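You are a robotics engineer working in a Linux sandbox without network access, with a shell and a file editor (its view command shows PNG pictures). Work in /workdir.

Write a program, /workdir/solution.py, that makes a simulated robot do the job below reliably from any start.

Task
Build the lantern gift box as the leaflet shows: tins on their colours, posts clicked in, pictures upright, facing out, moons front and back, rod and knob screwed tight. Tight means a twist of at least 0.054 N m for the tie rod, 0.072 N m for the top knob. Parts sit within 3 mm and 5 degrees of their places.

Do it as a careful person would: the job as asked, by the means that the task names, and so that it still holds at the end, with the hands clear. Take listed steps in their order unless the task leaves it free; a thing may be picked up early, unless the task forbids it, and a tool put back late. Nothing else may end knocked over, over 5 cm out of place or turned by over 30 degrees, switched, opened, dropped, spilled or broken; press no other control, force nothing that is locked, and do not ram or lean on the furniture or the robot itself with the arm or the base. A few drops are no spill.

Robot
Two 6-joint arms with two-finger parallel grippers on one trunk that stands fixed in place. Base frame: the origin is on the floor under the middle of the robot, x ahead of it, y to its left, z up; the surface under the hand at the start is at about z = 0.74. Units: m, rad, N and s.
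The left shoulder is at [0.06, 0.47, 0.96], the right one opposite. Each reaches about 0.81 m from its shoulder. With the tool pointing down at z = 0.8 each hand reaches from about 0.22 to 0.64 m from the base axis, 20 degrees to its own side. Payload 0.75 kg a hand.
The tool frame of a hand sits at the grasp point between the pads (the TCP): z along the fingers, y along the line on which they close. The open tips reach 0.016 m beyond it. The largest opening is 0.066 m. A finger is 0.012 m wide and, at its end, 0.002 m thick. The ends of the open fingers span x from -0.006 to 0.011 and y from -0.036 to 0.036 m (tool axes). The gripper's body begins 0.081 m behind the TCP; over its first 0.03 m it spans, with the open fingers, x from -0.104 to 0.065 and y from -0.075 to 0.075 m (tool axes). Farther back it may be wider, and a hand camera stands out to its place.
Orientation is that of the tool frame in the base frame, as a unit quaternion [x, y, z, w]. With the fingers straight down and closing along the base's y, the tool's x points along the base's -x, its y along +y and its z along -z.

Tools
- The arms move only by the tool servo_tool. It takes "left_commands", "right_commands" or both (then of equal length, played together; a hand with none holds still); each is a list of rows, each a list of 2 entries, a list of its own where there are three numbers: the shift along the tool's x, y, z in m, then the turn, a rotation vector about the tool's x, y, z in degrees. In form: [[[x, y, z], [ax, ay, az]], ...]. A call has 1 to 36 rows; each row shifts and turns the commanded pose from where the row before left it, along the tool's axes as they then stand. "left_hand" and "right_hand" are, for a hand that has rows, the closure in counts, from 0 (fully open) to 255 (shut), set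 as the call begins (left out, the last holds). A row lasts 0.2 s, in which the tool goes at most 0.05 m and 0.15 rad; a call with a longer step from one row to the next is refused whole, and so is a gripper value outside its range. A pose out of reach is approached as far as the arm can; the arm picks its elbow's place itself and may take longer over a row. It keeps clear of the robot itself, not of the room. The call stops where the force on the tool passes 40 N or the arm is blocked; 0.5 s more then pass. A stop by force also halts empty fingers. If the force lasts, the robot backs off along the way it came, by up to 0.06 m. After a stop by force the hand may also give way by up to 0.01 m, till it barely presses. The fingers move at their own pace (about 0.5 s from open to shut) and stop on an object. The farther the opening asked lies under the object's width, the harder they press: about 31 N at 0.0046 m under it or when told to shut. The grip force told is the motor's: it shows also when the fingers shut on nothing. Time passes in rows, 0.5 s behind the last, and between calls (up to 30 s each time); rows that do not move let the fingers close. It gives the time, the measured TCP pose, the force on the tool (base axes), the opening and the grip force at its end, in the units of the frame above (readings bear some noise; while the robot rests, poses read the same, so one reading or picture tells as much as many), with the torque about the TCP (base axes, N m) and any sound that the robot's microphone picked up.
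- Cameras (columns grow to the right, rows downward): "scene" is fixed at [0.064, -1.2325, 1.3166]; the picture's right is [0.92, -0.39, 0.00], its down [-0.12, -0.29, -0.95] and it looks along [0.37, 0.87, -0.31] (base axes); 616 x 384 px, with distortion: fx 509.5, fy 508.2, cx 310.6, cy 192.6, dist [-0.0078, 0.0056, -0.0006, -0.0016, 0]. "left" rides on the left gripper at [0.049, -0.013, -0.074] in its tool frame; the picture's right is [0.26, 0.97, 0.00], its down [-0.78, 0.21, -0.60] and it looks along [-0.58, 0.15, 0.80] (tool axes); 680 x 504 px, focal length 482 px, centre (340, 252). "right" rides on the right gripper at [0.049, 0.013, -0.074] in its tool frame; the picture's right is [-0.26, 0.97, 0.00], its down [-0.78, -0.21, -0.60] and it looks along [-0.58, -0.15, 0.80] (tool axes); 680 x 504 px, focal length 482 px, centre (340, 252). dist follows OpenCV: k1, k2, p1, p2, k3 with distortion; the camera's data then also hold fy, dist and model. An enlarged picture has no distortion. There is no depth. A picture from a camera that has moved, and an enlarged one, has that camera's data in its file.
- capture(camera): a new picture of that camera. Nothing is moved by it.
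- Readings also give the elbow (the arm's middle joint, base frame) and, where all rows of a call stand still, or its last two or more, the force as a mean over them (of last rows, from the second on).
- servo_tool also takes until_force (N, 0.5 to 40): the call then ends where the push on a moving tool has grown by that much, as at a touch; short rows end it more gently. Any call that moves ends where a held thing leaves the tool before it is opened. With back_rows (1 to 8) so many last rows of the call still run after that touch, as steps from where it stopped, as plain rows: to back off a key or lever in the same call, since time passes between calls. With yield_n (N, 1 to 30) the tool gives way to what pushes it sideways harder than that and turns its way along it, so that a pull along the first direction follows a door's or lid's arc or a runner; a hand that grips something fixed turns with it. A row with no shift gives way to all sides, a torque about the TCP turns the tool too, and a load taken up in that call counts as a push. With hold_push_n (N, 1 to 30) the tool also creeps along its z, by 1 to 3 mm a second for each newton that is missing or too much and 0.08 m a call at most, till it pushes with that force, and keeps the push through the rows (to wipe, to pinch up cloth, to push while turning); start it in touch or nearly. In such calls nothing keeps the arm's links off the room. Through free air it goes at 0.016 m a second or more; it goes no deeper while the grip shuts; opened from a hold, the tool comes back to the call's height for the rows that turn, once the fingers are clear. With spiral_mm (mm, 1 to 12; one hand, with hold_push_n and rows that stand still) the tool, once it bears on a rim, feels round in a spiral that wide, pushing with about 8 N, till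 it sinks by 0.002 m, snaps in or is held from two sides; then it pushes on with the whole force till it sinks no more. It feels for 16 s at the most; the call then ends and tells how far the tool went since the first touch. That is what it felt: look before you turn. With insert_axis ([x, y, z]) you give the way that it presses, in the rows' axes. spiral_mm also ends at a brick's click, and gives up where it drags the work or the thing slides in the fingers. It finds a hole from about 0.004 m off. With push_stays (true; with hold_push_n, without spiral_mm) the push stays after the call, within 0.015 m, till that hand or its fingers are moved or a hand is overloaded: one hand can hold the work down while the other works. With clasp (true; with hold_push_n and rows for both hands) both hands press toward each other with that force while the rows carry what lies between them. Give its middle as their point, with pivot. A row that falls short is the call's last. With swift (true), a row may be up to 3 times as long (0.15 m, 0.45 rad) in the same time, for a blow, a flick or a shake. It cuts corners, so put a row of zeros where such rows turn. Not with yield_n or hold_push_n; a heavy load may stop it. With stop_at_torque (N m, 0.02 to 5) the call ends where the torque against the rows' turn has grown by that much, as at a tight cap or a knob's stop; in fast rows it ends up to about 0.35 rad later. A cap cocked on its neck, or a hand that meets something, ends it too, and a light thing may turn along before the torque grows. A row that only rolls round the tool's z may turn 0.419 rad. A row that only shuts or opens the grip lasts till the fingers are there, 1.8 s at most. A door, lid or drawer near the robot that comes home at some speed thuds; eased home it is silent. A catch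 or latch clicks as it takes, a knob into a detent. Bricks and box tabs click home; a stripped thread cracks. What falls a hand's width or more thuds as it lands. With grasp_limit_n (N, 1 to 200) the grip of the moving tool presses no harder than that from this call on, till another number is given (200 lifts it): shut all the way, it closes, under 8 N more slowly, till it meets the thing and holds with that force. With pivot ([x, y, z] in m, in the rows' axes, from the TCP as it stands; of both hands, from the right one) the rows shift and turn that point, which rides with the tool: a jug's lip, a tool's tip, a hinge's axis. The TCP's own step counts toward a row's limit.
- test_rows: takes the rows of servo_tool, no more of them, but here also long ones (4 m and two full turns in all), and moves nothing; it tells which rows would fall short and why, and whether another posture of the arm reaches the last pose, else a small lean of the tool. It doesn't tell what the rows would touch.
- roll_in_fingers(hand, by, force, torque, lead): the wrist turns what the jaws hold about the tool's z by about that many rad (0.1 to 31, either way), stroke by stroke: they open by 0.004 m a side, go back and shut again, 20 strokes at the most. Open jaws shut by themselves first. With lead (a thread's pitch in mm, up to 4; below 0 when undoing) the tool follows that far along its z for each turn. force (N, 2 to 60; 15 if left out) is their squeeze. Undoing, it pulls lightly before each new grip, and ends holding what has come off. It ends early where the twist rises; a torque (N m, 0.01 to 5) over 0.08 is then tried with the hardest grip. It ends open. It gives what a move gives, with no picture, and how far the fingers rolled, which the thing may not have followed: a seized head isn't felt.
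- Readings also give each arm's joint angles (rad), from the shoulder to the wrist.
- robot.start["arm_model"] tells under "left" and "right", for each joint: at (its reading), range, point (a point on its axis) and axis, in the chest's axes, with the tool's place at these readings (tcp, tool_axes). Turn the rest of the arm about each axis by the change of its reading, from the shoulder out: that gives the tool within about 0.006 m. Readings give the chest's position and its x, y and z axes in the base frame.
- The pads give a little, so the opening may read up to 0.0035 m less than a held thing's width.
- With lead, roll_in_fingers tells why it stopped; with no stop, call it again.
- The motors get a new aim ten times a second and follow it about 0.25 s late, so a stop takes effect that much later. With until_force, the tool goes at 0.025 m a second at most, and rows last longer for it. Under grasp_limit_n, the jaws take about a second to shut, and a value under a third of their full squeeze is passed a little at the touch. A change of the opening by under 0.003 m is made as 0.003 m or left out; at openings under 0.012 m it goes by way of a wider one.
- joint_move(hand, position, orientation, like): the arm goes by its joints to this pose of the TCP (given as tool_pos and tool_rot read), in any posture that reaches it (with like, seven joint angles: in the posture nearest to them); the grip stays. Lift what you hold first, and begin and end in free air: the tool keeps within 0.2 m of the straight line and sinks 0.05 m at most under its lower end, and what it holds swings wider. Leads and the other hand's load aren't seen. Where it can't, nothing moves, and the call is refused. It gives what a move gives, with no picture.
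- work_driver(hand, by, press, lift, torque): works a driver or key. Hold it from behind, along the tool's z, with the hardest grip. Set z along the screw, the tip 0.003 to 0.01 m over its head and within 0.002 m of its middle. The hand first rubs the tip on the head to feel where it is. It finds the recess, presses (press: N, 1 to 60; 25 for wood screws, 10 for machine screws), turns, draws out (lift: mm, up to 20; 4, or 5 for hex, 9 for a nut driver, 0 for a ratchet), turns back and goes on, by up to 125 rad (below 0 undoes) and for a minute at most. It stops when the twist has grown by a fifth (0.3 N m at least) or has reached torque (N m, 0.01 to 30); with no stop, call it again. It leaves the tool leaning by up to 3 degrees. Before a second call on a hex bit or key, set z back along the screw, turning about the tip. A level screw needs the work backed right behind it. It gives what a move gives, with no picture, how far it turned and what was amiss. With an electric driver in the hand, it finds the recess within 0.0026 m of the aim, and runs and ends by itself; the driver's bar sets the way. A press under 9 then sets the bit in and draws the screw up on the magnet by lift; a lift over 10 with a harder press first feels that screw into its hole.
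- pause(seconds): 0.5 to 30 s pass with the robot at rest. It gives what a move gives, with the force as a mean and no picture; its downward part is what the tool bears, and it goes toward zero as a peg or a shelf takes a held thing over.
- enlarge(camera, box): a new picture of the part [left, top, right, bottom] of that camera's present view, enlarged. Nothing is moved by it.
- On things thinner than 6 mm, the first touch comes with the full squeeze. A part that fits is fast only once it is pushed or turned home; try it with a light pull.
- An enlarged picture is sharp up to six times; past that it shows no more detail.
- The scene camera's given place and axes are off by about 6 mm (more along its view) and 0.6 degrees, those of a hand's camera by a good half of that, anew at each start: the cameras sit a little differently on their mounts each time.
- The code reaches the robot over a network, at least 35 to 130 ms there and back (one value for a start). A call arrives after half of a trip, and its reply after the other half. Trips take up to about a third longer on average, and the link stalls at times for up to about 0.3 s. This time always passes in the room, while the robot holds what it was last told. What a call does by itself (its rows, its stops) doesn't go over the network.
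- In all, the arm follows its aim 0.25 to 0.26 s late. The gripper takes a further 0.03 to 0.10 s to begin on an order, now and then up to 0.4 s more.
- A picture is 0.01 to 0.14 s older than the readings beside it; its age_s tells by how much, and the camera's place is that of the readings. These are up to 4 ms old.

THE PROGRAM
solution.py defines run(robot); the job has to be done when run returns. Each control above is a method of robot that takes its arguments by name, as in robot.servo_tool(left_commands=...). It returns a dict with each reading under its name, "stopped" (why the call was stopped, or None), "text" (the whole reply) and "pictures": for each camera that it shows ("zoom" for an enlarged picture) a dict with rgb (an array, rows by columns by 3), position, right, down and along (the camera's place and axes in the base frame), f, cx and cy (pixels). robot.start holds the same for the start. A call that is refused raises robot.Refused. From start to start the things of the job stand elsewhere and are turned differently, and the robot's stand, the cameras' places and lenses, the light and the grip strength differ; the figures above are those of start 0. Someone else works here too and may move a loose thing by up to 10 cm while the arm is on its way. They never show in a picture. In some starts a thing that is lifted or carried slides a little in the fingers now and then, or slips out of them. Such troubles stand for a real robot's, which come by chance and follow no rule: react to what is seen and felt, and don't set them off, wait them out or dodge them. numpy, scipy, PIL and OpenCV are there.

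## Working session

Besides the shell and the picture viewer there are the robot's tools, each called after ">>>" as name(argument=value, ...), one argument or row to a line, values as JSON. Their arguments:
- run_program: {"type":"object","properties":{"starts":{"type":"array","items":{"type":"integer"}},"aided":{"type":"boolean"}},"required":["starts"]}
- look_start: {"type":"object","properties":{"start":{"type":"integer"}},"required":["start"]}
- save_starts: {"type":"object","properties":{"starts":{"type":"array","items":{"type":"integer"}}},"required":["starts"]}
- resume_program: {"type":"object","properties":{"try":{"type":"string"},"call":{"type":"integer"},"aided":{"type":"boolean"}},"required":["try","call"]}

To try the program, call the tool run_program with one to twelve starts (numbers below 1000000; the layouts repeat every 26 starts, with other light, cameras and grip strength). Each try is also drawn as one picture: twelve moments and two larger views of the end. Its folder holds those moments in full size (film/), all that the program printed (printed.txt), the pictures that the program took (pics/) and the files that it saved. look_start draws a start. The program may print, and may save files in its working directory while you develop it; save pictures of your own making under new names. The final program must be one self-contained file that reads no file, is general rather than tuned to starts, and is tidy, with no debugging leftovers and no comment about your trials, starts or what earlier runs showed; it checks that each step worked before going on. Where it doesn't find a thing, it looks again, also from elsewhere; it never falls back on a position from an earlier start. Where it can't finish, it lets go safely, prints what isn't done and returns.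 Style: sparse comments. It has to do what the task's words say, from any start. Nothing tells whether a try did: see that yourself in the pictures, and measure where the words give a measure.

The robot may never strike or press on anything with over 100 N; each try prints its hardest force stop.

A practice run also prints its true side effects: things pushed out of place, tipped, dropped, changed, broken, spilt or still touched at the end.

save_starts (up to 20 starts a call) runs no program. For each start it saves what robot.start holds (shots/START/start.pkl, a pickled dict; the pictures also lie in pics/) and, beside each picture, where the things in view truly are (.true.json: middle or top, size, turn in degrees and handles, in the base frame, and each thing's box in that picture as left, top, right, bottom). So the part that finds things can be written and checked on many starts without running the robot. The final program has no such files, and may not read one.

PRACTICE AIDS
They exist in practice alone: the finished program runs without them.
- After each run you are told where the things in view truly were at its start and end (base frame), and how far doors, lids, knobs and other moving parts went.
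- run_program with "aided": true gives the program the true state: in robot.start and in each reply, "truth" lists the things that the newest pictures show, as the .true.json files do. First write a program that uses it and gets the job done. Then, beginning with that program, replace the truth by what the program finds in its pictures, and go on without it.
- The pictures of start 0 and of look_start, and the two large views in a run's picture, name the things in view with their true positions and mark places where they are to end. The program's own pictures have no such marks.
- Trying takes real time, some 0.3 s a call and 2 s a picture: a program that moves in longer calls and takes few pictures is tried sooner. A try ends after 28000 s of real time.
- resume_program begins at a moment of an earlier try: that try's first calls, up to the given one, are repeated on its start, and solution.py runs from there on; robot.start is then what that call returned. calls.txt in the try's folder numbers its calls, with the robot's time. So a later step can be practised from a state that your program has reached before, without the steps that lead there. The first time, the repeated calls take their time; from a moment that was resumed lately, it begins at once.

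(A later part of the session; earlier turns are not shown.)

```bash
cd /workdir && cat src/c_parts.py src/d_arm.py
```

```text
# ---------------------------------------------------------------- the kit and the grippers (mm)

TABLE = 0.74
FEET = 0.002  # under the base (m)
CORNERS = ((1, 1), (-1, 1), (-1, -1), (1, -1))
DECK, WELL, WELL_DEPTH, SOCKET, STUD = 30.0, 29.0, 14.0, 66.0, 9.5
TIN_HEIGHT, POST_HEIGHT, TENON, ROD_HEIGHT, PANEL_HEIGHT = 84.0, 144.0, 14.0, 214.0, 128.0
KNOB_HEIGHT, KNOB_SEAT, RACK_TOP, TRAY_TOP = 35.5, 204.0, 27.0, 9.0
KNOB_MIDDLE = EZ * 0.02  # of its head (m)
FINGERTIP = np.array([0.0033, 0.0, 0.0141])  # in the tool frame (m)
# half width of eaves and skirt, height of eaves, half width, foot and top of the collar
LARGE_ROOF, SMALL_ROOF = (93.9, 80, 8.2, 21.8, 29.9, 52.0), (53.8, 27, 5.3, 15.8, 21.0, 35.1)
TIN_SLOTS = [(-75, y, 17) for y in (-102, -34, 34, 102)]
POST_SLOTS = [(0, y, 13) for y in (-104, -52, 0, 52)]
ROD_SLOT = (0, 104, 5)
PANEL_SLOTS = [(x, y, 11) for x in (80, 140) for y in (-68, 68)]


def square(half, z, x=0.0, y=0.0):
    return [(x + a * half, y + b * half, z) for a, b in CORNERS]


def quarters():
    return [rot(EZ * k * np.pi / 2) for k in range(4)]


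def ring(half, z, n=4):
    return [R @ (half, t, z) for R in quarters() for t in np.linspace(-half, half, n, endpoint=False)]


def column(z0, z1, n):
    return [(0, 0, z) for z in np.linspace(z0, z1, n)]


def base_shape():
    S = Shape().box((-85, -85, 0), (85, 85, DECK))
    S.mark("red", ring(78, DECK) + ring(55, DECK, 2)).mark("red", ring(100, DECK / 2), -1)
    S.mark("red", square(WELL, DECK - WELL_DEPTH), -3).mark("vivid", square(WELL, DECK - WELL_DEPTH), 6)
    S.outline(square(85, DECK), EZ, RED)
    for R in quarters():
        S.line(R @ (85, -85, 0), R @ (85, 85, 0), EZ, R @ EX, contrast=RED)
        S.line(R @ (85, 85, 0), R @ (85, 85, DECK), R @ (-1, -1, 0), R @ EX, R @ EY, RED)
    for a, b in CORNERS:
        S.outline(square(6.25, DECK, a * SOCKET, b * SOCKET), EZ, RED, hole=True)
        S.circle(np.array([a * WELL, b * WELL, DECK]), 20.73, RED, hole=True)
    return S.lathe([(3, DECK), (3, DECK + 8), (2, DECK + 9)], GOLD)


def rack_shape():
    S = Shape().box((-110, -140, 0), (170, 140, RACK_TOP), ANY)
    for x, y, _ in TIN_SLOTS:
        S.circle(np.array([x, y, RACK_TOP]), 21.5, ANY, hole=True)
    return S


def tin_shape():
    S = Shape().lathe([(20, 0.4), (20, TIN_HEIGHT - 0.4)], ANY).mark("vivid", square(9, TIN_HEIGHT) + column(40, 60, 2))
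    S.circle(EZ * (TIN_HEIGHT - 0.4), 19.7, ANY, rim=True)
    S.circle(EZ * 0.4, 19.7, ANY, normal=-EZ, rim=True)
    return S.band(20.1, 21.2, 23.4).band(20.1, 63.3, 65.5)


def post_shape():
    S = Shape().box((-8.87, -8.87, TENON), (8.87, 8.87, POST_HEIGHT - 0.15), DARK)
    S.box((-5.87, -5.87, 0.15), (5.87, 5.87, TENON), GOLD).mark("dark", column(50, 130, 6))
    for R in quarters():
        S.line(R @ (5.25, -2.4, POST_HEIGHT), R @ (5.25, 2.4, POST_HEIGHT), R @ -EX, EZ, contrast=GOLD)
        for s in (-1, 1):
            S.line(R @ (2.4, 2.4 * s, POST_HEIGHT), R @ (5.25, 2.4 * s, POST_HEIGHT), R @ EY * -s, EZ, contrast=GOLD)
            S.line(R @ (8.9, 2.35 * s, TENON + 2), R @ (8.9, 2.35 * s, POST_HEIGHT - 2), R @ EY * -s, R @ (0.06, s, 0), R @ (-1, s, 0), GOLD)
    return S


def rod_shape():
    S = Shape().lathe([(5.9, 0), (5.9, 197.5), (3, 201.5)], ANY).lathe([(2.9, 201.5), (2.9, 212.5)], GOLD)
    S.circle(EZ * 0, 5.7, ANY, normal=-EZ, rim=True)
    S.circle(EZ * (ROD_HEIGHT - 0.5), 2, GOLD, rim=True)
    return S.mark("gold", column(50, 190, 8))


def panel_shape():
    return Shape().box((-1.5, -60.4, 0), (1.5, 60.4, PANEL_HEIGHT), ANY)


def roof_shape(half, skirt, eave, collar, foot, top):
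    S = Shape().solid(square(half, eave) + square(half, eave + 3.8) + square(collar, 0.7 * foot + 0.3 * eave))
    S.box((-collar, -collar, eave), (collar, collar, top)).box((-skirt, -skirt, 0), (skirt, skirt, eave))
    for R in quarters():
        out = R @ EX
        S.line(R @ (half, -half, eave + 3.8), R @ (half, half, eave + 3.8), -out, EZ + 0.12 * out, contrast=RED)
        S.line(R @ (half, -half, eave), R @ (half, half, eave), EZ, out, contrast=WARM)
        S.line(R @ (collar, -collar, foot), R @ (collar, collar, foot), EZ, out, contrast=GOLD)
        S.line(R @ (collar, -collar, top), R @ (collar, collar, top), -EZ, out, contrast=GOLD)
        S.line(R @ (collar, collar, foot), R @ (collar, collar, top), R @ (-1, -1, 0), out, R @ EY, GOLD)
    S.outline(square(6.85, top), EZ, RED, hole=True)
    return S.mark("red", ring(half - 7, eave + 4) + ring(collar + 14, foot - 8, 2)).mark("red", ring(half + 9, eave), -1)


def knob_shape():
    S = Shape().lathe([(10.8, 0.2), (10.8, 13.6)], GOLD).lathe([(14.4, 13.6), (14.4, 26.2), (1.5, KNOB_HEIGHT)], GOLD)
    S.circle(EZ * 0.2, 10.8, GOLD, normal=-EZ, rim=True)
    S.circle(EZ * 13.6, 14.4, GOLD, normal=-EZ, rim=True)
    S.circle(EZ * 26.2, 14.4, GOLD, rim=True)
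    return S.mark("gold", column(3, 30, 4) + square(6, 20)).mark("gold", ring(24, 17, 2) + column(-20, 54, 2), -0.6)


@functools.lru_cache(None)
def hand_shape(opening):
    """Fingers and gripper body in the tool frame."""
    S = Shape()
    for s in (-1, 1):
        def at(*p):
            return (np.reshape(p, (-1, 3)) + [0, opening / 2, 0]) * [1, s, 1]
        A, B, C, E, F = at(8.2, -0.4, 14.1, -1.5, -0.4, 14.1, -20.85, 5, -38.5, 8.05, 2.35, 14.1, 18.6, 24.9, -38.5)
        S.solid(np.vstack([A, B, C, E, F, at(-1.5, 2.3, 14.1, 18.6, 5, -38.5, -20.8, 25, -38.5,
                                             -30, 8, -65, -30, 28, -65, 19, 8, -81, 19, 28, -81, -26, 8, -81, -26, 28, -81)]))
        S.solid(np.vstack([at(x, y, z) for y in (6, 28) for x, z in ((17, -38), (26, -44), (30, -53), (27, -63), (17, -67))]))
        for a, b, share in ((A, B, 1), (B, C, 0.6), (E, F, 0.5)):
            S.line(a, a + share * (b - a), (A + B + C + F) / 4 - a, 0.5 * EX - EZ, contrast=DARK)
    S.box((-24, -76, -103), (24, 76, -81)).box((-30, -32, -215), (40, 32, -103))
    return S.box((-105, -26, -145), (-30, 26, -86)).box((24, -22, -106), (62, 22, -88))


def camera_shape():
    return Shape().box((-9, -9, -19), (9, 9, -1))


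def link_shape():
    return Shape().box((-35, -35, -25), (35, 35, 330))


def room_shape():
    """The robot's stand, the leaflet with the wall behind it, and the end of the table that others use."""
    S = Shape().box((-300, -800, 600), (178, 800, 836)).box((750, -800, 600), (1000, 800, 1300))
    return S.box((280, 520, 600), (750, 900, 900))
# ---------------------------------------------------------------- arms

JOINTS = [0, 1, 3, 4, 5, 6]
FRICTION = np.array([5.5, 11, 5.5, 2, 2, 4]) * 1e-3  # how far each joint trails its command (rad)
STIFFNESS = np.array([110, 270, 240, 20, 37, 10])  # N m / rad
STILL = [[0.0, 0.0, 0.0], [0.0, 0.0, 0.0]]


class Chain:
    """Kinematics of one arm, with the elbow up and the wrist bent down."""

    def __init__(self, start, side):
        model = start["arm_model"][side]
        chest = frame(start["chest position"], np.array(start["chest axes"]).T)
        self.home, self.limits = np.array(model["at"])[JOINTS], np.array(model["range"])[JOINTS]
        self.points = apply(chest, np.array(model["point"])[JOINTS])
        self.axes = unit(np.array(model["axis"])[JOINTS] @ chest[:3, :3].T)
        self.tool = chest @ frame(model["tcp"], Rotation.from_matrix(np.array(model["tool_axes"]).T).as_matrix())
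        self.shoulder, self.elbow, self.wrist = self.points[[1, 2, 4]]
        self.back = apply(inv(self.tool), self.wrist)
        self.lengths = norm(self.elbow - self.shoulder), norm(self.wrist - self.elbow)
        self.sense = np.sign(self.axes[5] @ self.tool[:3, 2])

    def walk(self, q):
        """The tool's pose and each joint's point and axis."""
        R, t, points, axes = np.eye(3), np.zeros(3), [], []
        for p, a, d in zip(self.points, self.axes, q - self.home):
            points.append(R @ p + t)
            axes.append(R @ a)
            R = R @ rot(a * d)
            t = points[-1] - R @ p
        return frame(t, R) @ self.tool, np.array(points), np.array(axes)

    def pose(self, q):
        return self.walk(q)[0]

    def jacobian(self, q, at):
        _, points, axes = self.walk(q)
        return np.c_[np.cross(axes, at - points), axes].T

    def stretch(self, T):
        return norm(apply(T, self.back) - self.shoulder) / sum(self.lengths)

    def solve(self, T, roll=0.0, most=0.985):
        """The joint angles for a tool pose, with the last one near roll; None if out of reach."""
        if self.stretch(T) > most:
            return None
        a, (l1, l2), d = self.axes, self.lengths, np.zeros(6)
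        now, goal = self.wrist - self.shoulder, apply(T, self.back) - self.shoulder
        bend = [np.arccos(np.clip((v @ v - l1 ** 2 - l2 ** 2) / (2 * l1 * l2), -1, 1)) for v in (now, goal)]
        d[0], d[2] = turn_about(a[0], now, goal), bend[1] - bend[0]
        bent = self.elbow - self.shoulder + rot(a[2] * d[2]) @ (self.wrist - self.elbow)
        d[1] = turn_about(a[1], bent, rot(-a[0] * d[0]) @ goal)
        rest = (rot(a[0] * d[0]) @ rot(a[1] * (d[1] + d[2]))).T @ T[:3, :3] @ self.tool[:3, :3].T
        d[4] = angle(a[3], rest @ a[5]) - angle(a[3], a[5])
        d[3] = turn_about(a[3], rot(a[4] * d[4]) @ a[5], rest @ a[5])
        d[5] = turn_about(a[5], a[4], rot(-a[4] * d[4]) @ rot(-a[3] * d[3]) @ rest @ a[4])
        q = self.home + d
        q[5] = roll + wrap(q[5] - roll)
        fits = (q > self.limits[:, 0] + 0.1).all() and (q < self.limits[:, 1] - 0.1).all()
        return q if fits and q[4] > 0.2 and abs(q[3]) < 2.0 else None


def pose_of(picture):
    axes = np.c_[picture["right"], picture["down"], picture["along"]]
    return frame(picture["position"], Rotation.from_matrix(axes).as_matrix())


class Arm:
    """An arm as it truly stands: its readings, put right by the joint offsets that the pictures show."""

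    def __init__(self, robot, side):
        self.robot, self.side, self.chain = robot, side, Chain(robot.start, side)
        self.sign = 1 if side == "left" else -1
        self.offsets, self.sag = np.zeros(6), np.zeros(6)
        self.load = self.mate = self.aimed = None
        self.snapped = False
        self.hand = Body(side + " hand")
        self.links = [Body(side + " link", link_shape()) for _ in range(2)]
        self.read(robot.start)
        self.command = self.reading.copy()
        self.mount = inv(self.chain.pose(self.reading)) @ pose_of(robot.start["pictures"][side])
        self.camera = Body(side + " camera", camera_shape(), self.mount, self.hand)
        self.bodies = [self.hand, self.camera] + self.links

    def read(self, reply):
        def get(name):
            return np.array(reply[f"{self.side}_{name}"], float)
        told = frame(get("tool_pos"), Rotation.from_quat(get("tool_rot")).as_matrix())
        q = get("joint angles")[JOINTS]
        T, sigma = self.chain.pose(q), spread(0.25, 0.08)
        J = self.chain.jacobian(q, T[:3, 3]) / sigma[:, None]
        miss = np.r_[told[:3, 3] - T[:3, 3], rotvec(told @ inv(T))] / sigma
        self.reading = q + np.linalg.solve(J.T @ J + np.eye(6) / 0.0006 ** 2, J.T @ miss)
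        self.force = get("mean force" if self.side + "_mean force" in reply else "wrist_force")
        self.opening, self.torque = float(get("opening")), get("torque")
        self.hand.shape = hand_shape(round(self.opening / MM))
        self.update()

    def update(self):
        self.q = self.reading + self.offsets
        self.hand.T, points, axes = self.chain.walk(self.q)
        for link, T in zip(self.links, self.link_poses(points, axes)):
            link.T = T

    @staticmethod
    def link_poses(points, axes):
        along = unit([points[2] - points[1], points[4] - points[2]])
        return [frame(p, np.c_[np.cross(axes[1], z), axes[1], z]) for p, z in zip(points[1:3], along)]

    def ghost(self, q):
        """The arm's bodies as they would stand at other joint angles."""
        T, points, axes = self.chain.walk(q)
        return [Body("ghost", b.shape, P) for b, P in zip(self.bodies, [T, T @ self.camera.T] + self.link_poses(points, axes))]

    @property
    def pose(self):
        return self.chain.pose(self.q)

    @property
    def wound(self):
        """How far the hand is rolled clockwise from the middle of its range."""
        return self.chain.sense * self.reading[5]

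    def heading(self, point):
        """The direction from the shoulder to a point, in degrees."""
        return turn_about(EZ, EX, point - self.chain.shoulder) / DEG

    def solve(self, T, near=None):
        q = self.chain.solve(T, (self.q if near is None else near)[5], 0.996)
        if q is None:
            raise Trouble(f"the {self.side} arm can't reach there")
        return q

    def call(self, tool, **arguments):
        SPENT[0] -= time.time()  #dbg
        try:
            self.reply = getattr(self.robot, tool)(**arguments)
        except self.robot.Refused as refusal:
            raise Trouble(f"the robot refused a move ({refusal})") from None
        SPENT[0] += time.time()  #dbg
        self.read(self.reply)
        self.mate.read(self.reply)
        self.snapped |= "snap" in self.reply["text"]
        trace(self, tool, arguments, self.reply)  #dbg
        for arm in (self, self.mate):
            if arm.load is not None and (arm.opening < 0.4 * arm.load.width or f"({arm.side} hand): the held thing left" in self.reply["text"]):
                part, arm.load, self.aimed = arm.load, None, None
                part.attach(None)
                self.rebase()
                raise Missing(part, "slipped from the fingers")
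        return self.reply

    def rebase(self):
        """After a stop the command lies at the measured pose, where the arm's weight bears on its friction."""
        self.command, self.sag = self.reading.copy(), -FRICTION * [0, 1, 1, 0, 0, 0]

    def send(self, rows, **options):
        for i in range(0, len(rows), 36):
            reply = self.call("servo_tool", **{self.side + "_commands": rows[i:i + 36]}, **options)
            if reply["stopped"] or ("out of reach" in reply["text"] and "short by 0.0 m and 0.0" not in reply["text"]):
                self.rebase()
                return reply["stopped"] or "out of reach"
        return None

    def follow(self, path, still=1, pace=1.0, extra=0.0, boldness=1.0, touching=False, **options):
        """Goes along a joint path, the commands running ahead by what friction makes each joint trail.

        When touching, the path goes on from the last one's end, however far the arm was held back from that.
        """
        rows, command = [], self.command + extra
        last, slack = self.q, np.clip((self.command - self.reading - self.sag) / FRICTION, -1, 1)
        if touching and self.aimed is not None:
            last, slack = self.aimed
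        T, travel = self.chain.pose(self.command), np.zeros(6)
        for q in path:
            step = np.where(np.abs(q - last) > 0.0009, q - last, 0)
            edge = np.where(step == 0, slack, np.sign(step) * np.maximum(boldness, np.sign(step) * slack))
            command = command + step + (edge - slack) * FRICTION
            last, slack, travel = last + step, edge, travel + np.abs(step)
            goal = self.chain.pose(command)
            rows += rows_between(T, goal, pace)
            T = goal
        stopped = self.send(rows + [STILL] * still, **options)
        self.aimed = (last, slack) if touching and not stopped else None
        if self.aimed is not None:
            self.command = command
        elif not stopped:
            slack = np.where(travel > 0.03, slack, np.clip(slack + (last - self.q) / FRICTION, -1, 1))
            self.command = self.reading + np.clip(command - self.reading, -0.06, 0.06)
            self.sag = self.command - self.reading - slack * FRICTION
        return stopped

    def ease(self):
        """Stops pushing: the command comes back to where the arm stands."""
        command = self.reading + self.sag
        if not self.send(rows_between(self.chain.pose(self.command), self.chain.pose(command), 0.1) + [STILL]):
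            self.command = command
        self.aimed = None

    def strain(self, force, at):
        """How far the joints' commands must lie beyond them to push with a force."""
        return self.chain.jacobian(self.q, at)[:3].T @ force / STIFFNESS

    def line(self, T, step=0.02):
        """The joint path that takes the tool straight to a pose."""
        start = self.pose
        change = untwist(inv(start) @ T)
        n = int(max(norm(change[:3]) / step, norm(change[3:]) / (step * 5))) + 1
        path = [self.q]
        for k in range(n):
            path.append(self.solve(blend(start, T, (k + 1) / n), path[-1]))
        return path[1:]

    def move(self, T, step=0.02, **options):
        return self.follow(self.line(T, step), **options)

    def settle(self, T, at=None, within=(1.0, 1.0, 1.5), tries=6):
        """Corrects the pose till the point `at` of the goal is met within so many mm."""
        at = T[:3, 3] if at is None else at
        goal, extra = self.solve(T), 0.0
        for n in range(tries + 1):
            miss = apply(self.pose @ inv(T), at) - at
            if n == tries or (norm(miss / MM / within) < 1 and norm(rotvec(self.pose @ inv(T))) < 1.0 * DEG):
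                note("      settle", n, miss / MM, rotvec(self.pose @ inv(T)) / DEG)  #dbg
                return miss
            before = self.q
            if self.follow([goal], still=2, extra=extra, boldness=0.8):
                raise Trouble(f"the {self.side} arm met something")
            stuck = (np.abs(goal - self.q) > 0.002) & (np.abs(self.q - before) < 0.001)
            extra = stuck * np.sign(goal - self.q) * FRICTION * 0.3

    def roll(self, turn, drop=0.0, pace=0.35, **options):
        """Rolls the hand about its fingers, clockwise as seen from the wrist."""
        n = int(abs(turn) / pace) + 1
        goal = self.solve(self.chain.pose(self.command) @ frame(EZ * drop, rot(EZ * turn)), self.command + self.chain.sense * turn)
        stopped = self.send([[[0.0, 0.0, drop / n], [0.0, 0.0, turn / n / DEG]]] * n, **options)
        if not stopped:
            self.command = goal
        self.aimed = None
        return stopped

    def grip(self, opening, force=200):
        counts = int(np.clip(255 * (1 - opening / 0.066), 0, 255))
        self.send([STILL] * (3 if force == 200 else 6), grasp_limit_n=force, **{self.side + "_hand": counts})

    def capture(self, keep=False):
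        """A view that rides on the hand or, to be kept, stays where it was taken."""
        CALLS[0] += 1  #dbg
        SPENT[1] -= time.time()  #dbg
        picture = self.robot.capture(camera=self.side)["pictures"][self.side]
        SPENT[1] += time.time()  #dbg
        hand, camera = self.ghost(self.q)[:2]
        return View(picture, camera, [hand]) if keep else View(picture, self.camera)


def rows_between(A, B, pace=1.0):
    change = untwist(inv(A) @ B)
    n = int(max(norm(change[:3]) / 0.045, norm(change[3:]) / 0.14) / pace) + 1
    poses = [blend(A, B, k / n) for k in range(n + 1)]
    steps = [untwist(inv(a) @ b) for a, b in zip(poses, poses[1:])]
    return [[step[:3].tolist(), (step[3:] / DEG).tolist()] for step in steps]


class Calibration:
    """Joint offsets, camera mounts and landmark poses from the places where the cameras saw the landmarks."""

    def __init__(self, arms):
        self.arms, self.sightings, self.marks = arms, [], {}
        self.mounts = {arm: (arm.camera.T.copy(), np.diag(spread((3.5, 3.5, 5), 0.35) ** 2)) for arm in arms}

    def add(self, arm, body, covariance):
        mark = self.marks.setdefault(body, Body(body.name, T=body.pose.copy()))
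        self.sightings.append((arm, arm.reading.copy(), mark, inv(body.pose) @ arm.camera.pose, covariance))

    def knows(self, arm):
        return any(sighting[0] is arm for sighting in self.sightings)

    def count(self, arm, body):
        return sum(sighting[0] is arm and sighting[2] is self.marks.get(body) for sighting in self.sightings)

    def forget(self, body):
        """What was seen of the body still counts, but says nothing of where it is from now on."""
        self.marks.pop(body, None)

    def solve(self):
        marks = list(dict.fromkeys(s[2] for s in self.sightings))
        size = 24 + 6 * len(marks)
        for _ in range(5):
            H, g, misses = np.zeros((size, size)), np.zeros(size), []

            def term(miss, covariance, blocks, robust=False):
                J, W = np.zeros((6, size)), np.linalg.inv(covariance)
                for i, block in blocks:
                    J[:, i:i + 6] = block
                W = W / (1 + robust * miss @ W @ miss / 20)
                H[:] += J.T @ W @ J
                g[:] -= J.T @ W @ miss
            for k, arm in enumerate(self.arms):
                mount, covariance = self.mounts[arm]
                term(arm.offsets, np.diag(np.array([1.2, 1, 1, 2.5, 2.5, 3]) * DEG) ** 2, [(12 * k, np.eye(6))])
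                term(untwist(inv(mount) @ arm.camera.T), covariance, [(12 * k + 6, np.eye(6))])
            for k, mark in enumerate(marks):
                flat = level(*mark.place[:2], TABLE + FEET * (mark.name == "base"), yaw_of(mark.T))
                term(untwist(inv(flat) @ mark.T), np.diag(spread((500, 500, 1), (0.1, 0.1, 90)) ** 2), [(24 + 6 * k, np.eye(6))])
            for arm, reading, mark, seen, covariance in self.sightings:
                q = reading + arm.offsets
                camera = arm.chain.pose(q) @ arm.camera.T
                J = np.kron(np.eye(2), camera[:3, :3].T) @ arm.chain.jacobian(q, camera[:3, 3])
                noise = covariance + J @ J.T * 0.0006 ** 2 + np.diag(spread(0.15, 0.02) ** 2)
                miss, i = untwist(inv(mark.T @ seen) @ camera), 12 * self.arms.index(arm)
                term(miss, noise, [(i, J), (i + 6, np.eye(6)), (24 + 6 * marks.index(mark), -adjoint(inv(seen)))], _ > 1)
                misses.append(miss @ np.linalg.solve(noise, miss))  #dbg
            steps = np.linalg.solve(H, g).reshape(-1, 6)
            for k, arm in enumerate(self.arms):
                arm.offsets = arm.offsets + steps[2 * k]
                arm.camera.T = arm.camera.T @ twist(steps[2 * k + 1])
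            for mark, step in zip(marks, steps[4:]):
                mark.T = mark.T @ twist(step)
        self.misses = np.array(misses)  #dbg
        for arm in self.arms:
            arm.update()
        for body, mark in self.marks.items():
            body.T = mark.T.copy()
```

```bash
cd /workdir && cat src/e_cell.py
```

```text
# ---------------------------------------------------------------- moving about and looking

class Cell:
    """Both arms and the things around them."""

    def __init__(self, robot):
        self.left, self.right = self.arms = Arm(robot, "left"), Arm(robot, "right")
        self.left.mate, self.right.mate = self.right, self.left
        self.calibration = Calibration(self.arms)
        self.room = Body("room", room_shape())
        self.things = []
        self.dice, self.stray = np.random.default_rng(0), 0.0

    @property
    def scene(self):
        return [self.room] + self.things + self.left.bodies + self.right.bodies

    def gap(self, arm, q, ignore=(), opening=None, limit=0.03, load=True, ghosts=()):
        """How near the arm, at these joint angles, and its load come to anything else."""
        T, points, axes = arm.chain.walk(q)
        hand = arm.hand.shape if opening is None else hand_shape(round(opening / MM))
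        clouds = [apply(T, hand.skin), apply(T @ arm.camera.T, arm.camera.shape.skin)]
        if load and arm.load is not None:
            clouds.append(apply(T @ arm.load.T, arm.load.shape.skin))
        clouds += [apply(pose, link.shape.skin[::3]) for pose, link in zip(arm.link_poses(points, axes), arm.links)]
        others = [b for b in [*self.things, self.room, *arm.mate.bodies, *ghosts] if b is not arm.load and b not in ignore]
        poses = [b.pose for b in others]
        middles = np.array([apply(pose, b.shape.ball[0]) for b, pose in zip(others, poses)])
        radii = np.array([b.shape.ball[1] for b in others])
        for P in clouds:
            lo, hi = P.min(0), P.max(0)
            limit = min(limit, lo[2] - TABLE)
            apart = np.linalg.norm(np.maximum(0, np.maximum(lo - middles, middles - hi)), axis=1) - radii
            for i in np.flatnonzero(apart < limit + 0.02):
                more = 0.015 if others[i] in arm.mate.bodies or others[i] in ghosts else 0.0
                limit = others[i].shape.gap(apply(inv(poses[i]), P), limit + more) - more
        return limit

    def route(self, arm, goal, margin=0.022):
        """A joint path to the goal that keeps clear of everything."""
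        start = arm.q
        ends = [(arm.chain.pose(q)[:3, 3], self.gap(arm, q)) for q in (start, goal)]
        if min(self.gap(arm, goal, self.things), 0.01) < min(self.gap(arm, goal, self.things + arm.mate.bodies), 0.01):
            return None

        def leg(a, b):
            n = int(np.abs((b - a) * [0.6, 0.6, 0.5, 0.3, 0.3, 0.14]).sum() / 0.03) + 1
            return [a + (b - a) * (k + 1) / n for k in range(n)]

        @functools.lru_cache(None)
        def free(a, b):
            path = leg(np.array(a), np.array(b))
            for q in path[1::2] + path[::2]:
                p = arm.chain.pose(q)[:3, 3]
                need = min([margin] + [gap - 0.3 * abs(gap) - 0.001 + 0.15 * norm(p - end) for end, gap in ends])
                if self.gap(arm, q, limit=margin + 1e-6) < need:
                    return False
            return True

        def raised(q, height, aside=(0, 0, 0)):
            T = shifted(arm.chain.pose(q), EZ * height + aside)
            inward = unit((arm.chain.shoulder - T[:3, 3]) * [1, 1, 0])
            upright = frame(T[:3, 3], swing(T[:3, 2], -EZ) @ T[:3, :3])
            for back, righted in itertools.product(np.arange(0, 0.2, 0.01), (0, 0.5, 1) if arm.chain.stretch(T) < 0.9 else (0,)):
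                found = arm.chain.solve(shifted(blend(T, upright, righted), inward * back), q[5])
                if found is not None:
                    return found
            return q

        def ways():
            yield []
            heights = (0, 0.05, 0.1, 0.16, 0.23)
            for a, b in sorted(itertools.product(heights, heights), key=sum)[1:]:
                yield [raised(q, h) for q, h in ((start, a), (goal, b)) if h]
            for n in range(240):
                (a, b, c), asides = self.dice.choice(heights, 3), self.dice.normal(0, 0.09, (3, 3)) * [1, 1, 0]
                middle = raised(start + self.dice.uniform() * (goal - start), c, asides[2])
                yield [raised(start, a, asides[0] * a * n / 30), middle, raised(goal, b, asides[1] * b * n / 30)]

        for vias in ways():
            stops = [start] + vias + [goal]
            if all(free(tuple(a), tuple(b)) for a, b in zip(stops, stops[1:])):
                return list(zip(stops, stops[1:]))
        return None

    def back_off(self, arm):
        """Lifts the hand, and what it holds, straight up till it is clear."""
        path = [arm.q]
        while len(path) < 22 and self.gap(arm, path[-1], arm.mate.bodies) < 0.011:
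            q = arm.chain.solve(shifted(arm.pose, EZ * 0.01 * len(path)), arm.q[5], 0.99)
            if q is None:
                break
            path.append(q)
        if len(path) > 1:
            arm.follow(path[1:], still=2)

    def rest(self, arm):
        goal = arm.solve(frame((0.3, 0.4 * arm.sign, 1.08), aim(-0.2 * arm.sign)), np.zeros(6))
        if np.abs(goal - arm.q).max() > 0.08:
            self.travel(arm, goal, 0, False)

    def travel(self, arm, goal, still=3, make_way=True):
        if goal is arm.q:
            return
        legs, path = self.route(arm, goal), []
        if legs is None and make_way:
            self.rest(arm.mate)
            legs = self.route(arm, goal)
        if legs is None:
            raise Trouble(f"no free way for the {arm.side} arm")
        for a, b in legs:
            poses = [arm.chain.pose(a + (b - a) * s) for s in np.linspace(0, 1, 7)]
            n = int(6 * max(np.linalg.norm(untwist(inv(A) @ B).reshape(2, 3) / [[0.04], [0.125]], axis=1).max()
                            for A, B in zip(poses, poses[1:]))) + 1
            path += [a + (b - a) * (k + 1) / n for k in range(n)] + [b]
        if arm.follow(path, still=still):
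            raise Trouble(f"the {arm.side} arm met something on its way")

    def viewpoint(self, arm, points, azimuths, distances=(0.27,), tilts=(10, 0, 25, 40), hidden=(), ghosts=(), stay=False):
        """Joint angles from which the arm's camera sees most of the points, for the first azimuths that serve."""
        points = np.reshape(points, (-1, 3))
        hand = Body("hand", arm.hand.shape)
        lens = View({"rgb": np.zeros((504, 680, 3), np.uint8), "f": 482.0, "cx": 340.0, "cy": 252.0}, Body("lens", None, arm.camera.T, hand))
        blockers = [b for b in [hand, self.room, *self.things, *arm.mate.bodies] if b not in hidden and b is not arm.load]
        options = [(0.0, arm.q)] if stay and norm(arm.camera.place - points.mean(0)) < max(distances) else []
        for (i, azimuth), (j, distance), (k, tilt) in itertools.product(*map(enumerate, (azimuths, distances, tilts))):
            R = aim((azimuth + self.stray) * DEG, tilt * DEG)
            q = arm.chain.solve(frame(points.mean(0) - R @ apply(arm.camera.T, EZ * distance), R), 0.0, 0.97)
            if q is not None:
                options.append((0.05 + 0.15 * i / len(azimuths) + 0.04 * j + 0.01 * k, q))
        best = (-np.inf, None)
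        for cost, q in sorted(options, key=lambda o: o[0]):
            if 1 - cost > best[0]:
                hand.T = arm.chain.pose(q)
                score = (lens.clear(points, blockers, margin=0.002) & lens.inside(lens.project(points), 35)).mean() - cost
                if score > best[0] and self.gap(arm, q, ghosts=ghosts) >= 0.022:
                    best = (score, q)
        if best[1] is None:
            raise NoView(f"the {arm.side} hand finds no place to look from")
        note("   viewpoint", round(best[0], 2), best[1] is arm.q, (arm.chain.pose(best[1]) @ arm.camera.T)[:3, 2:].T)  #dbg
        return best[1]

    def candidates(self, views, body, scene, stances, region, step, count=3):
        """The poses within a region where the pictures' colours suit the body, and what stands in it, best."""
        parts = [part for part in self.family(body) if part is not body] + [body]
        marks = [(colour, apply(inv(body.pose) @ part.pose, P), weight) for part in parts for colour, P, weight in part.shape.marks]
        if not marks:
            return
        (x0, x1), (y0, y1) = region
        places = np.array(list(itertools.product(np.arange(x0, x1, step), np.arange(y0, y1, step), [0.0])))
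        others = [other for other in scene if other not in parts]
        score = sum(view.scan(marks, others, stances, places, TABLE + 0.03) for view in views) / len(views)
        for other in others:
            if other in self.things:
                score[:, other.shape.distances(apply(inv(other.pose), places + EZ * (TABLE + 0.02))) < 0.4 * body.shape.ball[1]] = -1
        for _ in range(count):
            k, i = np.unravel_index(score.argmax(), score.shape)
            note("   candidate", body.name, round(score[k, i], 2), places[i] + stances[k][:3, 3], round(yaw_of(stances[k]) / DEG))  #dbg
            if score[k, i] < 0.15:
                return
            yield shifted(stances[k], places[i])
            score[:, np.linalg.norm(places - places[i], axis=1) < 3 * step] = -1

    def align(self, view, body, targets, scene, reach):
        """Turns a body about the camera so that the targets' edges lie roughly on the picture's."""
        rolls = np.arange(-6, 7, 1.5) * DEG if reach > 45 else (0.0,)
        shift, roll = view.slide(targets, scene, reach, rolls)
        turn = rot(np.array([-shift[1], shift[0], 0]) / view.f) @ rot(EZ * roll)
        camera = view.camera.pose
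        body.T = rigid(body.T @ inv(body.pose) @ camera @ frame(R=turn) @ inv(camera) @ body.pose)

    def sight(self, arm, view, body, targets, reach=15, least=0.5, hidden=()):
        """Measures a landmark from the camera and hands that to the calibration."""
        before, scene = body.T.copy(), [other for other in self.scene if other not in hidden]
        self.align(view, body, targets, scene, reach)
        loose = Loose(body, 20, 5, inv(body.pose) @ arm.camera.pose)
        fit = Fit([view], targets, [loose], scene, (12, 8, 5, 3, 2))
        hits, share = fit.support()
        good = hits > 60 and share > least
        note("   sight", arm.side, body.name, hits, round(share, 2), untwist(inv(before) @ body.T) / spread(1, 1))  #dbg
        snap(view, targets, scene, "sight")  #dbg
        moved = norm(body.place - before[:3, 3]) > (np.inf, 0.03, 0.008)[min(self.calibration.count(arm, body), 2)]
        if good and not moved:
            self.calibration.add(arm, body, fit.covariance(body))
        body.T = before
        if good and moved:
            raise Missing(body)
        return good

    def measure_mount(self, arm, views):
        """Finds the camera's place on the hand from where the open fingers show."""
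        before, arm.camera.T = arm.camera.T, arm.mount
        shift = np.median([view.slide([arm.hand], [], 45)[0] for view in views], 0)
        loose = Loose(arm.camera, (3.5, 3.5, 5), 0.35)
        arm.camera.T = arm.mount @ frame(np.r_[-shift / views[0].f * 0.1, 0])
        fit = Fit(views, [arm.hand], [loose], [], (20, 12, 6, 3, 2))
        note("   mount", arm.side, loose.offset / spread(1, 1), fit.support())  #dbg
        if fit.support()[1] > 0.7:
            self.calibration.mounts[arm] = arm.camera.T.copy(), fit.covariance(arm.camera) + np.diag(spread(0.3, 0.1) ** 2)
        else:
            arm.camera.T = before

    def look(self, arm, points, azimuths, distances, tilts=(10, 0, 25, 40), hidden=(), keep=False):
        self.travel(arm, self.viewpoint(arm, points, azimuths, distances, tilts, hidden), still=4)
        return arm.capture(keep)

    def choose(self, arm, part, options, opening, lift, release=None, good=0.007):
        """Of the options (cost, tool pose on the part, place for the part), the cheapest that the arm reaches with room to spare."""
        known = {}

        def check(T, height, opening, ignore=()):
            key = T.tobytes()
            if key not in known:
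                poses = [arm.chain.solve(shifted(T, EZ * h), 0.0, 0.98) for h in (0, height)]
                known[key] = None
                if all(q is not None for q in poses):
                    strain = 8 * abs(poses[0][3]) + 5 * abs(poses[0][5]) + 500 * max(0, arm.chain.stretch(shifted(T, EZ * height)) - 0.95)
                    known[key] = strain, functools.cache(lambda: min(self.gap(arm, q, [*ignore, *arm.mate.bodies], opening, good, load=False)
                                                                     for q in (poses[0], (3 * poses[0] + poses[1]) / 4)))
            return known[key]

        ranked = []
        for cost, G, place in options:
            pick = check(part.pose @ G, lift[0], opening)
            put = pick and (place is None and (0.0, lambda: good) or check(place @ G, lift[1], release or opening, (part,)))
            if put:
                ranked.append((cost + pick[0] + put[0], pick[1], put[1], G, place))
        best = (np.inf, None)
        for cost, pick, put, G, place in sorted(ranked, key=lambda o: o[0]):
            if cost >= best[0]:
                break
            if cost + 10000 * (good - pick()) < best[0]:
                room = min(pick(), put())
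                if room > 0.001 and cost + 10000 * (good - room) < best[0]:
                    best = (cost + 10000 * (good - room), (G, place))
                    chosen = (round(cost), round(room / MM, 1), len(ranked))  #dbg
        if best[1] is None:
            raise Trouble(f"no way to take the {part.name}")
        note("   choose", part.name, chosen, "pick z", (part.pose @ best[1][0])[:3, 2], "at", best[1][0][:3, 3] / MM)  #dbg
        return best[1]

    def family(self, body, but=()):
        return [other for other in self.things if other.rides_on(body) and other.name not in but]

    def watch(self, arm, part):
        """Fits a held part and the box to both hands' pictures, also on the guess that either has slid."""
        views, fits, base = [arm.mate.capture(), arm.capture()], [], self.base
        self.calibration.forget(base)
        base.T = level(*base.place, yaw_of(base.T))
        bodies, box = [part, base, arm.mate.hand], self.family(base, ("tin", "panel"))
        before = [body.T for body in bodies]
        for n, (shift, turn, steps, about) in enumerate([(0, 0, 0, 0), ((8, 0, 8), (0, 6, 0), 6, 0), ((16, 0, 16), (0, 21, 0), 10, (0, 0, 9.6)),
                                                         ((14, 14, 0), (0, 0, 7), 7, 0)]):
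            for body, T in zip(bodies, before if n < 3 else max(fits, key=lambda fit: fit[0])[1]):
                body.T = T
            loose = [Loose(part, (4, 0.5, 4), (0.5, 4, 0.5), inv(part.T)), Loose(base, (3, 3, 1), (0.2, 0.2, 2)), Loose(arm.mate.hand, 1, 0.2)]
            hunted, seen, targets = (loose[0], views, [part]) if n < 3 else (loose[1], views[:1], box)
            if n == 0 or hunted.hunt(seen, targets, self.scene, shift, turn, steps, about):
                fit = Fit(views, [part] + box, loose, self.scene, (8, 5, 3, 2))
                fits.append((fit.support([part])[1] + fit.support(box)[1] - 0.02 * n, [body.T for body in bodies], fit, n))
        _, poses, fit, n = max(fits, key=lambda fit: fit[0])
        found = fit.support(box)[1] > 0.3 or fit.expected(box) < 60
        for body, T in zip(bodies, poses if found else before):
            body.T = T
        note("   watch", part.name, [fit.support(b, v) for b in ([part], box) for v in views], n, [round(f[0], 2) for f in fits], untwist(before[0] @ inv(part.T)) / spread(1, 1), untwist(inv(before[1]) @ self.base.T) / spread(1, 1))  #dbg
        for view in views: snap(view, [part] + box, self.scene, "watch")  #dbg
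        arm.mate.update()
        if not found:
            raise Missing(base)
```

```bash
cd /workdir && cat src/f_find.py
```

```text
# ---------------------------------------------------------------- finding the kit

RACK_REGION = ((0.42, 0.66), (0.05, 0.38))
BASE_REGION = ((0.38, 0.70), (-0.22, 0.10))
TRAY_REGION = ((0.26, 0.72), (-0.60, -0.08))
COLOURS = ("orange", "green", "purple", "white")


def middle_of(region, height=0.03):
    return np.r_[np.mean(region, 1), TABLE + height]


def around(point, reach):
    return [(x - reach, x + reach) for x in point[:2]]


class Kit(Cell):
    """Knows the parts, and finds them on the table."""

    def __init__(self, robot):
        super().__init__(robot)

        def stock(name, shape, width, slots):
            return [Part(name, shape, width, slot, self.rack) for slot in slots]
        self.base, self.rack = Body("base", base_shape()), Body("rack", rack_shape())
        self.tins, self.posts = stock("tin", tin_shape(), 40, TIN_SLOTS), stock("post", post_shape(), 18, POST_SLOTS)
        self.panels, (self.rod,) = stock("panel", panel_shape(), 2, PANEL_SLOTS), stock("rod", rod_shape(), 12, [ROD_SLOT])
        self.roofs = [Part(name, roof_shape(*size), 2 * size[3]) for name, size in (("large roof", LARGE_ROOF), ("small roof", SMALL_ROOF))]
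        self.knob = Part("knob", knob_shape(), 29)
        self.wells = self.front = self.moons = self.rack_home = None

    def discover(self, arm, body, yaws, region, hidden=()):
        """Finds the base or the rack anew, which needs no calibrated arm."""
        self.calibration.forget(body)
        self.rest(arm.mate)
        before, middle, targets = body.T, middle_of(region, 0.05), self.family(body, ["panel"])
        stances = [level(0, 0, body.place[2], yaw * DEG) for yaw in yaws]
        scene = [other for other in self.scene if other not in hidden]

        def guesses(view):
            yield from self.candidates([view], body, scene, stances, region, 0.006)
            for reach in (40, 120):
                body.T = before
                Loose(body, 1, 1).hunt([view], targets, scene, (reach, reach, 0), (0, 0, 18), 12)
                yield body.T
        for azimuth in arm.heading(middle) - arm.sign * np.array([0, 25, -25, 45]):
            view = self.look(arm, middle, azimuth + np.array([0, 15, -15, 35, -35]), (0.42, 0.37, 0.3), (0, 10, 20), [*hidden, *self.family(body)])
            if not self.calibration.knows(arm):
                self.measure_mount(arm, [view])
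            for body.T in guesses(view):
                if self.sight(arm, view, body, targets, 46, 0.55, hidden):
                    self.calibration.solve()
                    return view
            body.T = before
        raise Missing(body, "is nowhere to be seen")

    def relocate(self, body):
        """Finds the base or the rack near where it was, turned much the same way."""
        arm = self.left if body is self.rack or self.right.load is not None else self.right
        self.discover(arm, body, yaw_of(body.T) / DEG + np.arange(-30, 31, 5), around(body.place, 0.14))

    def calibrate(self, arm, body, targets, focus, looks, least):
        """Sights a landmark from several sides; returns the views in which it was found."""
        views, failed = [], False
        for azimuths, distance, tilts in looks:
            try:
                view = self.look(arm, apply(body.T, focus), azimuths, (distance, distance + 0.05, distance + 0.12), tilts)
            except NoView:
                continue
            if self.sight(arm, view, body, targets, 60):
                self.calibration.solve()
                views.append(view)
            elif failed:
                raise Missing(body)
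            else:
                failed = True
        if len(views) < least:
            raise Missing(body, "isn't clearly seen")
        return views

    def survey_rack(self):
        arm, rack, views = self.left, self.rack, []
        targets = [rack, self.rod] + self.tins + self.posts + self.panels[:2]
        if not self.calibration.knows(arm):
            unknown = Body("unknown", Shape().box((380, 0, 740), (750, 520, 970)))
            rack.T, self.things = level(*middle_of(RACK_REGION, 0)), [unknown] + targets + self.panels[2:]
            views.append(self.discover(arm, rack, range(-21, 22, 3), RACK_REGION, [unknown]))
        self.things = targets + self.panels[2:]
        looks = [((-85, -70), 0.33, (10,)), ((-40,), 0.3, (30, 20)), ((15, 0), 0.36, (25, 10)), ((-25,), 0.33, (0,))]
        views += self.calibrate(arm, rack, targets, (-0.02, 0, 0.08), looks, 3)
        self.measure_mount(arm, views)
        self.calibration.solve()
        patch = np.array(square(8, TIN_HEIGHT) + [p for z in (35, 50, 74) for p in square(14.4, z) + ring(20.4, z, 2)[1::2]]) * MM
        self.tins = [self.tins[i] for i in self.sort_colours(arm, rack, [apply(tin.pose, patch) for tin in self.tins])]
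        face = np.array([(-1.6, y, z) for y in (-45, -35, 35, 45) for z in (70, 90, 105, 115)]) * MM
        for (blue,) in self.tally(arm, rack, ["blue"], [apply(panel.pose, face) for panel in self.panels]):
            if np.diff(np.sort(blue))[1] > 0.25:
                self.moons = [self.panels[i] for i in np.argsort(blue)[2:]]
                return

    def survey_base(self):
        arm, base, views = self.right, self.base, []
        if not self.calibration.knows(arm):
            base.T, self.things = level(*middle_of(BASE_REGION, FEET)), self.family(self.rack) + [base]
            views.append(self.discover(arm, base, range(0, 90, 5), BASE_REGION))
        self.rest(self.left)
        looks = [((100, 85), 0.3, (10, 20)), ((-5, 10), 0.3, (20, 10)), ((50,), 0.24, (35, 25)), ((45,), 0.28, (0, 10))]
        views += self.calibrate(arm, base, [base], EZ * DECK * MM, looks, 3)
        self.measure_mount(arm, views)
        self.calibration.solve()
        self.orient_base()
        self.rest(arm)
        self.calibrate(self.left, base, [base], EZ * DECK * MM, [((-70, -55, -45), 0.32, (15, 25, 35)), ((-95, -85, -60), 0.34, (25, 35, 15, 45))], 1)
        self.rest(self.left)

    def orient_base(self):
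        """Finds each colour's well. The front, with the label, is the side of the orange and the green one."""
        wells = np.array(square(WELL, DECK - WELL_DEPTH)) * MM
        floors = [apply(self.base.pose, well + np.array(square(3, WELL_DEPTH + 0.5)) * MM) for well in wells]
        self.wells = wells[self.sort_colours(self.right, self.base, floors)]
        self.front = unit((self.wells[0] + self.wells[1]) * [1, 1, 0])
        if norm(self.front) < 0.5:
            raise Missing(self.base, "isn't coloured as in the leaflet")

    def tally(self, arm, body, colours, patches):
        """The share of each colour in each patch of points on a body, from ever more views."""
        shares, counts, points = np.zeros((len(colours), len(patches))), np.zeros(len(patches)), np.vstack(patches)
        for n, turn in enumerate((0, 15, -15, 40, -40)):
            azimuths = arm.heading(points.mean(0)) + turn + np.array([0, 10, -10])
            view = self.look(arm, points, azimuths, (0.3, 0.35, 0.26)) if n else arm.capture()
            for i, P in enumerate(patches):
                P = P[view.clear(P, self.scene, margin=0.0)]
                if len(P):
                    counts[i] += len(P)
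                    shares[:, i] += [view.shows(colour, P).sum() for colour in colours]
            if counts.min() >= 3:
                note("   tally", colours, (shares / counts).round(2).tolist(), counts)  #dbg
                yield shares / counts
        raise Missing(body, "doesn't show its colours")

    def sort_colours(self, arm, body, patches):
        """Which of four patches has each of the tins' colours."""
        for shares in self.tally(arm, body, COLOURS[:3], patches):
            scores = sorted((shares[range(3), order[:3]].sum(), order) for order in itertools.permutations(range(4)))
            if scores[-1][0] - scores[-2][0] > 0.25:
                return list(scores[-1][1])

    def follow_rack(self, view):
        """The rack is light and shifts a little whenever something is drawn from it."""
        rack, before, targets = self.rack, self.rack.T, self.family(self.rack, ["panel"])
        self.calibration.forget(rack)
        fits = []
        for reach in (0, 9):
            rack.T = before
            if not reach or Loose(rack, 1, 1).hunt([view], targets, self.scene, (reach, reach, 0), (0, 0, 3)):
                fit = Fit([view], targets, [Loose(rack, (2, 2, 0.3), (0.05, 0.05, 1))], self.scene, (8, 5, 3, 2))
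                hits, share = fit.support()
                fits.append(((share - 0.01 * reach) * (hits > 60), level(*rack.place[:2], before[2, 3], yaw_of(rack.T))))
                note("   rack", reach, fit.support(), untwist(inv(before) @ rack.T) / spread(1, 1))  #dbg
        share, T = max(fits, key=lambda fit: fit[0])
        rack.T = T if share > 0.45 else before

    def confirm(self, arm, part):
        """Makes sure that a thing is within a few millimetres of where it is thought to be, and measures it anew if it is loose."""
        view, before, stocked = arm.capture(), part.T, part.parent is self.rack
        if stocked:
            self.follow_rack(view)
        if stocked and part.name == "panel":
            Loose(part, 1, 1).hunt([view], [part], self.scene, (0, 5, 0), (0, 6, 0), 8)
        else:
            Loose(part, 1, 1).hunt([view], [part], self.scene, (6, 6, 0), 0, 4)
        fit = Fit([view], [part], [Loose(part, (2, 2, 0.7), (0.5, 0.5, 1.5))], self.scene, (10, 6, 3, 2))
        hits, share = fit.support()
        note("   confirm", part.name, fit.support(), untwist(inv(before) @ part.T) / spread(1, 1))  #dbg
        snap(view, self.family(self.rack) if stocked else [part], self.scene, "take")  #dbg
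        found = hits > 25 and share > (0.35 if part.parent else 0.5)
        if not found or part.parent or part in (self.base, self.rack):
            part.T = before
        if not found:
            raise Missing(part)

    def seated(self, arm, part):
        """Whether the part shows in its place on the base."""
        view, box = arm.capture(), [body for body in self.family(self.base, ("tin", "panel")) if body is not part]
        loose = [Loose(part, 1, 1), Loose(self.base, (2, 2, 0.5), (0.1, 0.1, 1))]
        fit = Fit([view], [part] + box, loose, self.scene, (8, 5, 3, 2))
        (hits, share), offset = fit.support([part]), loose[0].offset
        note("   seated", part.name, (hits, round(share, 2)), offset / spread(1, 1), loose[1].offset / spread(1, 1))  #dbg
        snap(view, [part] + box, self.scene, "seated")  #dbg
        fit.undo()
        return hits > 15 and share > 0.35 and norm(offset[:3]) < 0.003

    def glance(self, arm, part, turn=0):
        points = apply(part.pose, part.shape.skin[::max(1, len(part.shape.skin) // 40)])
        self.rest(arm.mate)
        azimuths = arm.heading(part.place) + turn + np.array([0, 20, -20, 40, -40, 60, -60])
        self.travel(arm, self.viewpoint(arm, points, azimuths, (0.26, 0.32), (15, 30, 5), [part]), still=4)

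    def find_part(self, part):
        """Looks for a part in its place on the base, in its slot, and on the table."""
        arm = self.left if part.slot is not None else self.right
        arm.grip(0.066)
        if part.goal is not None and norm((self.base.pose @ part.goal)[:2, 3] - part.place[:2]) < 0.04:
            part.parent, part.T = self.base, part.goal
            for turn in (-30, 30):
                self.glance(arm, part, turn)
                if self.seated(arm, part):
                    return
        if part.slot is not None:
            part.parent, part.T = self.rack, part.slot
            self.relocate(self.rack)
            self.glance(arm, part)
            self.confirm(arm, part)
        elif part is self.knob:
            self.find_knob()
        else:
            self.find_roofs([part])

    def tray_views(self):
        """Ever more views of the table on the right, to begin with two."""
        views = []
        for azimuth, point in ((20, (0.54, -0.28)), (-10, (0.5, -0.36)), (50, (0.46, -0.22)), (-30, (0.42, -0.46)), (10, (0.56, -0.46)), (60, (0.34, -0.3))):
            views.append(self.look(self.right, (*point, TABLE), (azimuth, azimuth + 15, azimuth - 15), (0.42, 0.36), keep=True))
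            if len(views) > 1:
                yield views

    def find_roofs(self, roofs):
        self.things = [body for body in self.things if body not in roofs]
        stances = [level(0, 0, TABLE + TRAY_TOP * MM, yaw * DEG) for yaw in range(0, 90, 5)]
        for views in self.tray_views():
            for roof in [roof for roof in roofs if roof not in self.things]:
                scene, roof.parent = [roof, self.room] + self.things, None
                for roof.T in self.candidates(views, roof, scene, stances, TRAY_REGION, 0.006):
                    Loose(roof, 1, 1).hunt(views, [roof], scene, (15, 15, 0), (0, 0, 9))
                    fit = Fit(views, [roof], [Loose(roof, (4, 4, 6), (1, 1, 3))], scene, (12, 8, 5, 3, 2))
                    note("   roof", roof.name, fit.support(), roof.place, yaw_of(roof.T) / DEG, rotvec(roof.T)[:2] / DEG)  #dbg
                    for view in views: snap(view, [roof], scene, "roof")  #dbg
                    if fit.support()[0] > 100 and fit.support()[1] > 0.55:
                        self.things.append(roof)
                        break
            if all(roof in self.things for roof in roofs):
                return
        raise Trouble("a roof is nowhere to be seen")

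    def find_knob(self):
        knob, stances = self.knob, self.knob_stances(60)
        self.things = [body for body in self.things if body is not knob]
        knob.parent = None
        for views in self.tray_views():
            for T in self.candidates(views, knob, [self.room] + self.things, stances, TRAY_REGION, 0.005, 2):
                if self.study_knob(apply(T, KNOB_MIDDLE)):
                    return
        raise Trouble("the knob is nowhere to be seen")

    @staticmethod
    def knob_stances(step):
        lying = [rot(EZ * yaw * DEG) @ rot(EY * np.pi / 2) for yaw in range(0, 360, step)]
        return [frame(EZ * (TABLE + 0.02) - R @ KNOB_MIDDLE, R) for R in [np.eye(3)] + lying]

    def study_knob(self, point):
        """Finds out from close by whether the knob stands or lies there, and how."""
        arm, knob = self.right, self.knob
        views = [self.look(arm, point, arm.heading(point) + side * np.array([35, 20, 50]), (0.2, 0.24), (10, 20, 0), keep=True) for side in (-1, 1)]
        fits, scene = [], [knob, self.room] + self.things
        for T in self.candidates(views, knob, scene, self.knob_stances(60), around(point, 0.015), 0.002, 1):
            for stance in self.knob_stances(30):
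                knob.T = shifted(stance, apply(T, KNOB_MIDDLE) * [1, 1, 0])
                fit = Fit(views, [knob], [Loose(knob, 6, (15, 15, 0.01), frame(KNOB_MIDDLE))], scene, (16, 12, 8, 5, 3, 2))
                fits.append((*fit.support(), knob.T))
        hits, share, knob.T = max(fits, key=lambda fit: fit[0] * fit[1], default=(0, 0, knob.T))
        note("   knob", hits, share, apply(knob.T, KNOB_MIDDLE), knob.T[:3, 2], sorted(f[0] for f in fits)[::-1])  #dbg
        for view in views: snap(view, [knob], scene, "knob")  #dbg
        if hits > 40 and share > 0.5:
            self.things = [body for body in self.things if body is not knob] + [knob]
            return True
        return False
```

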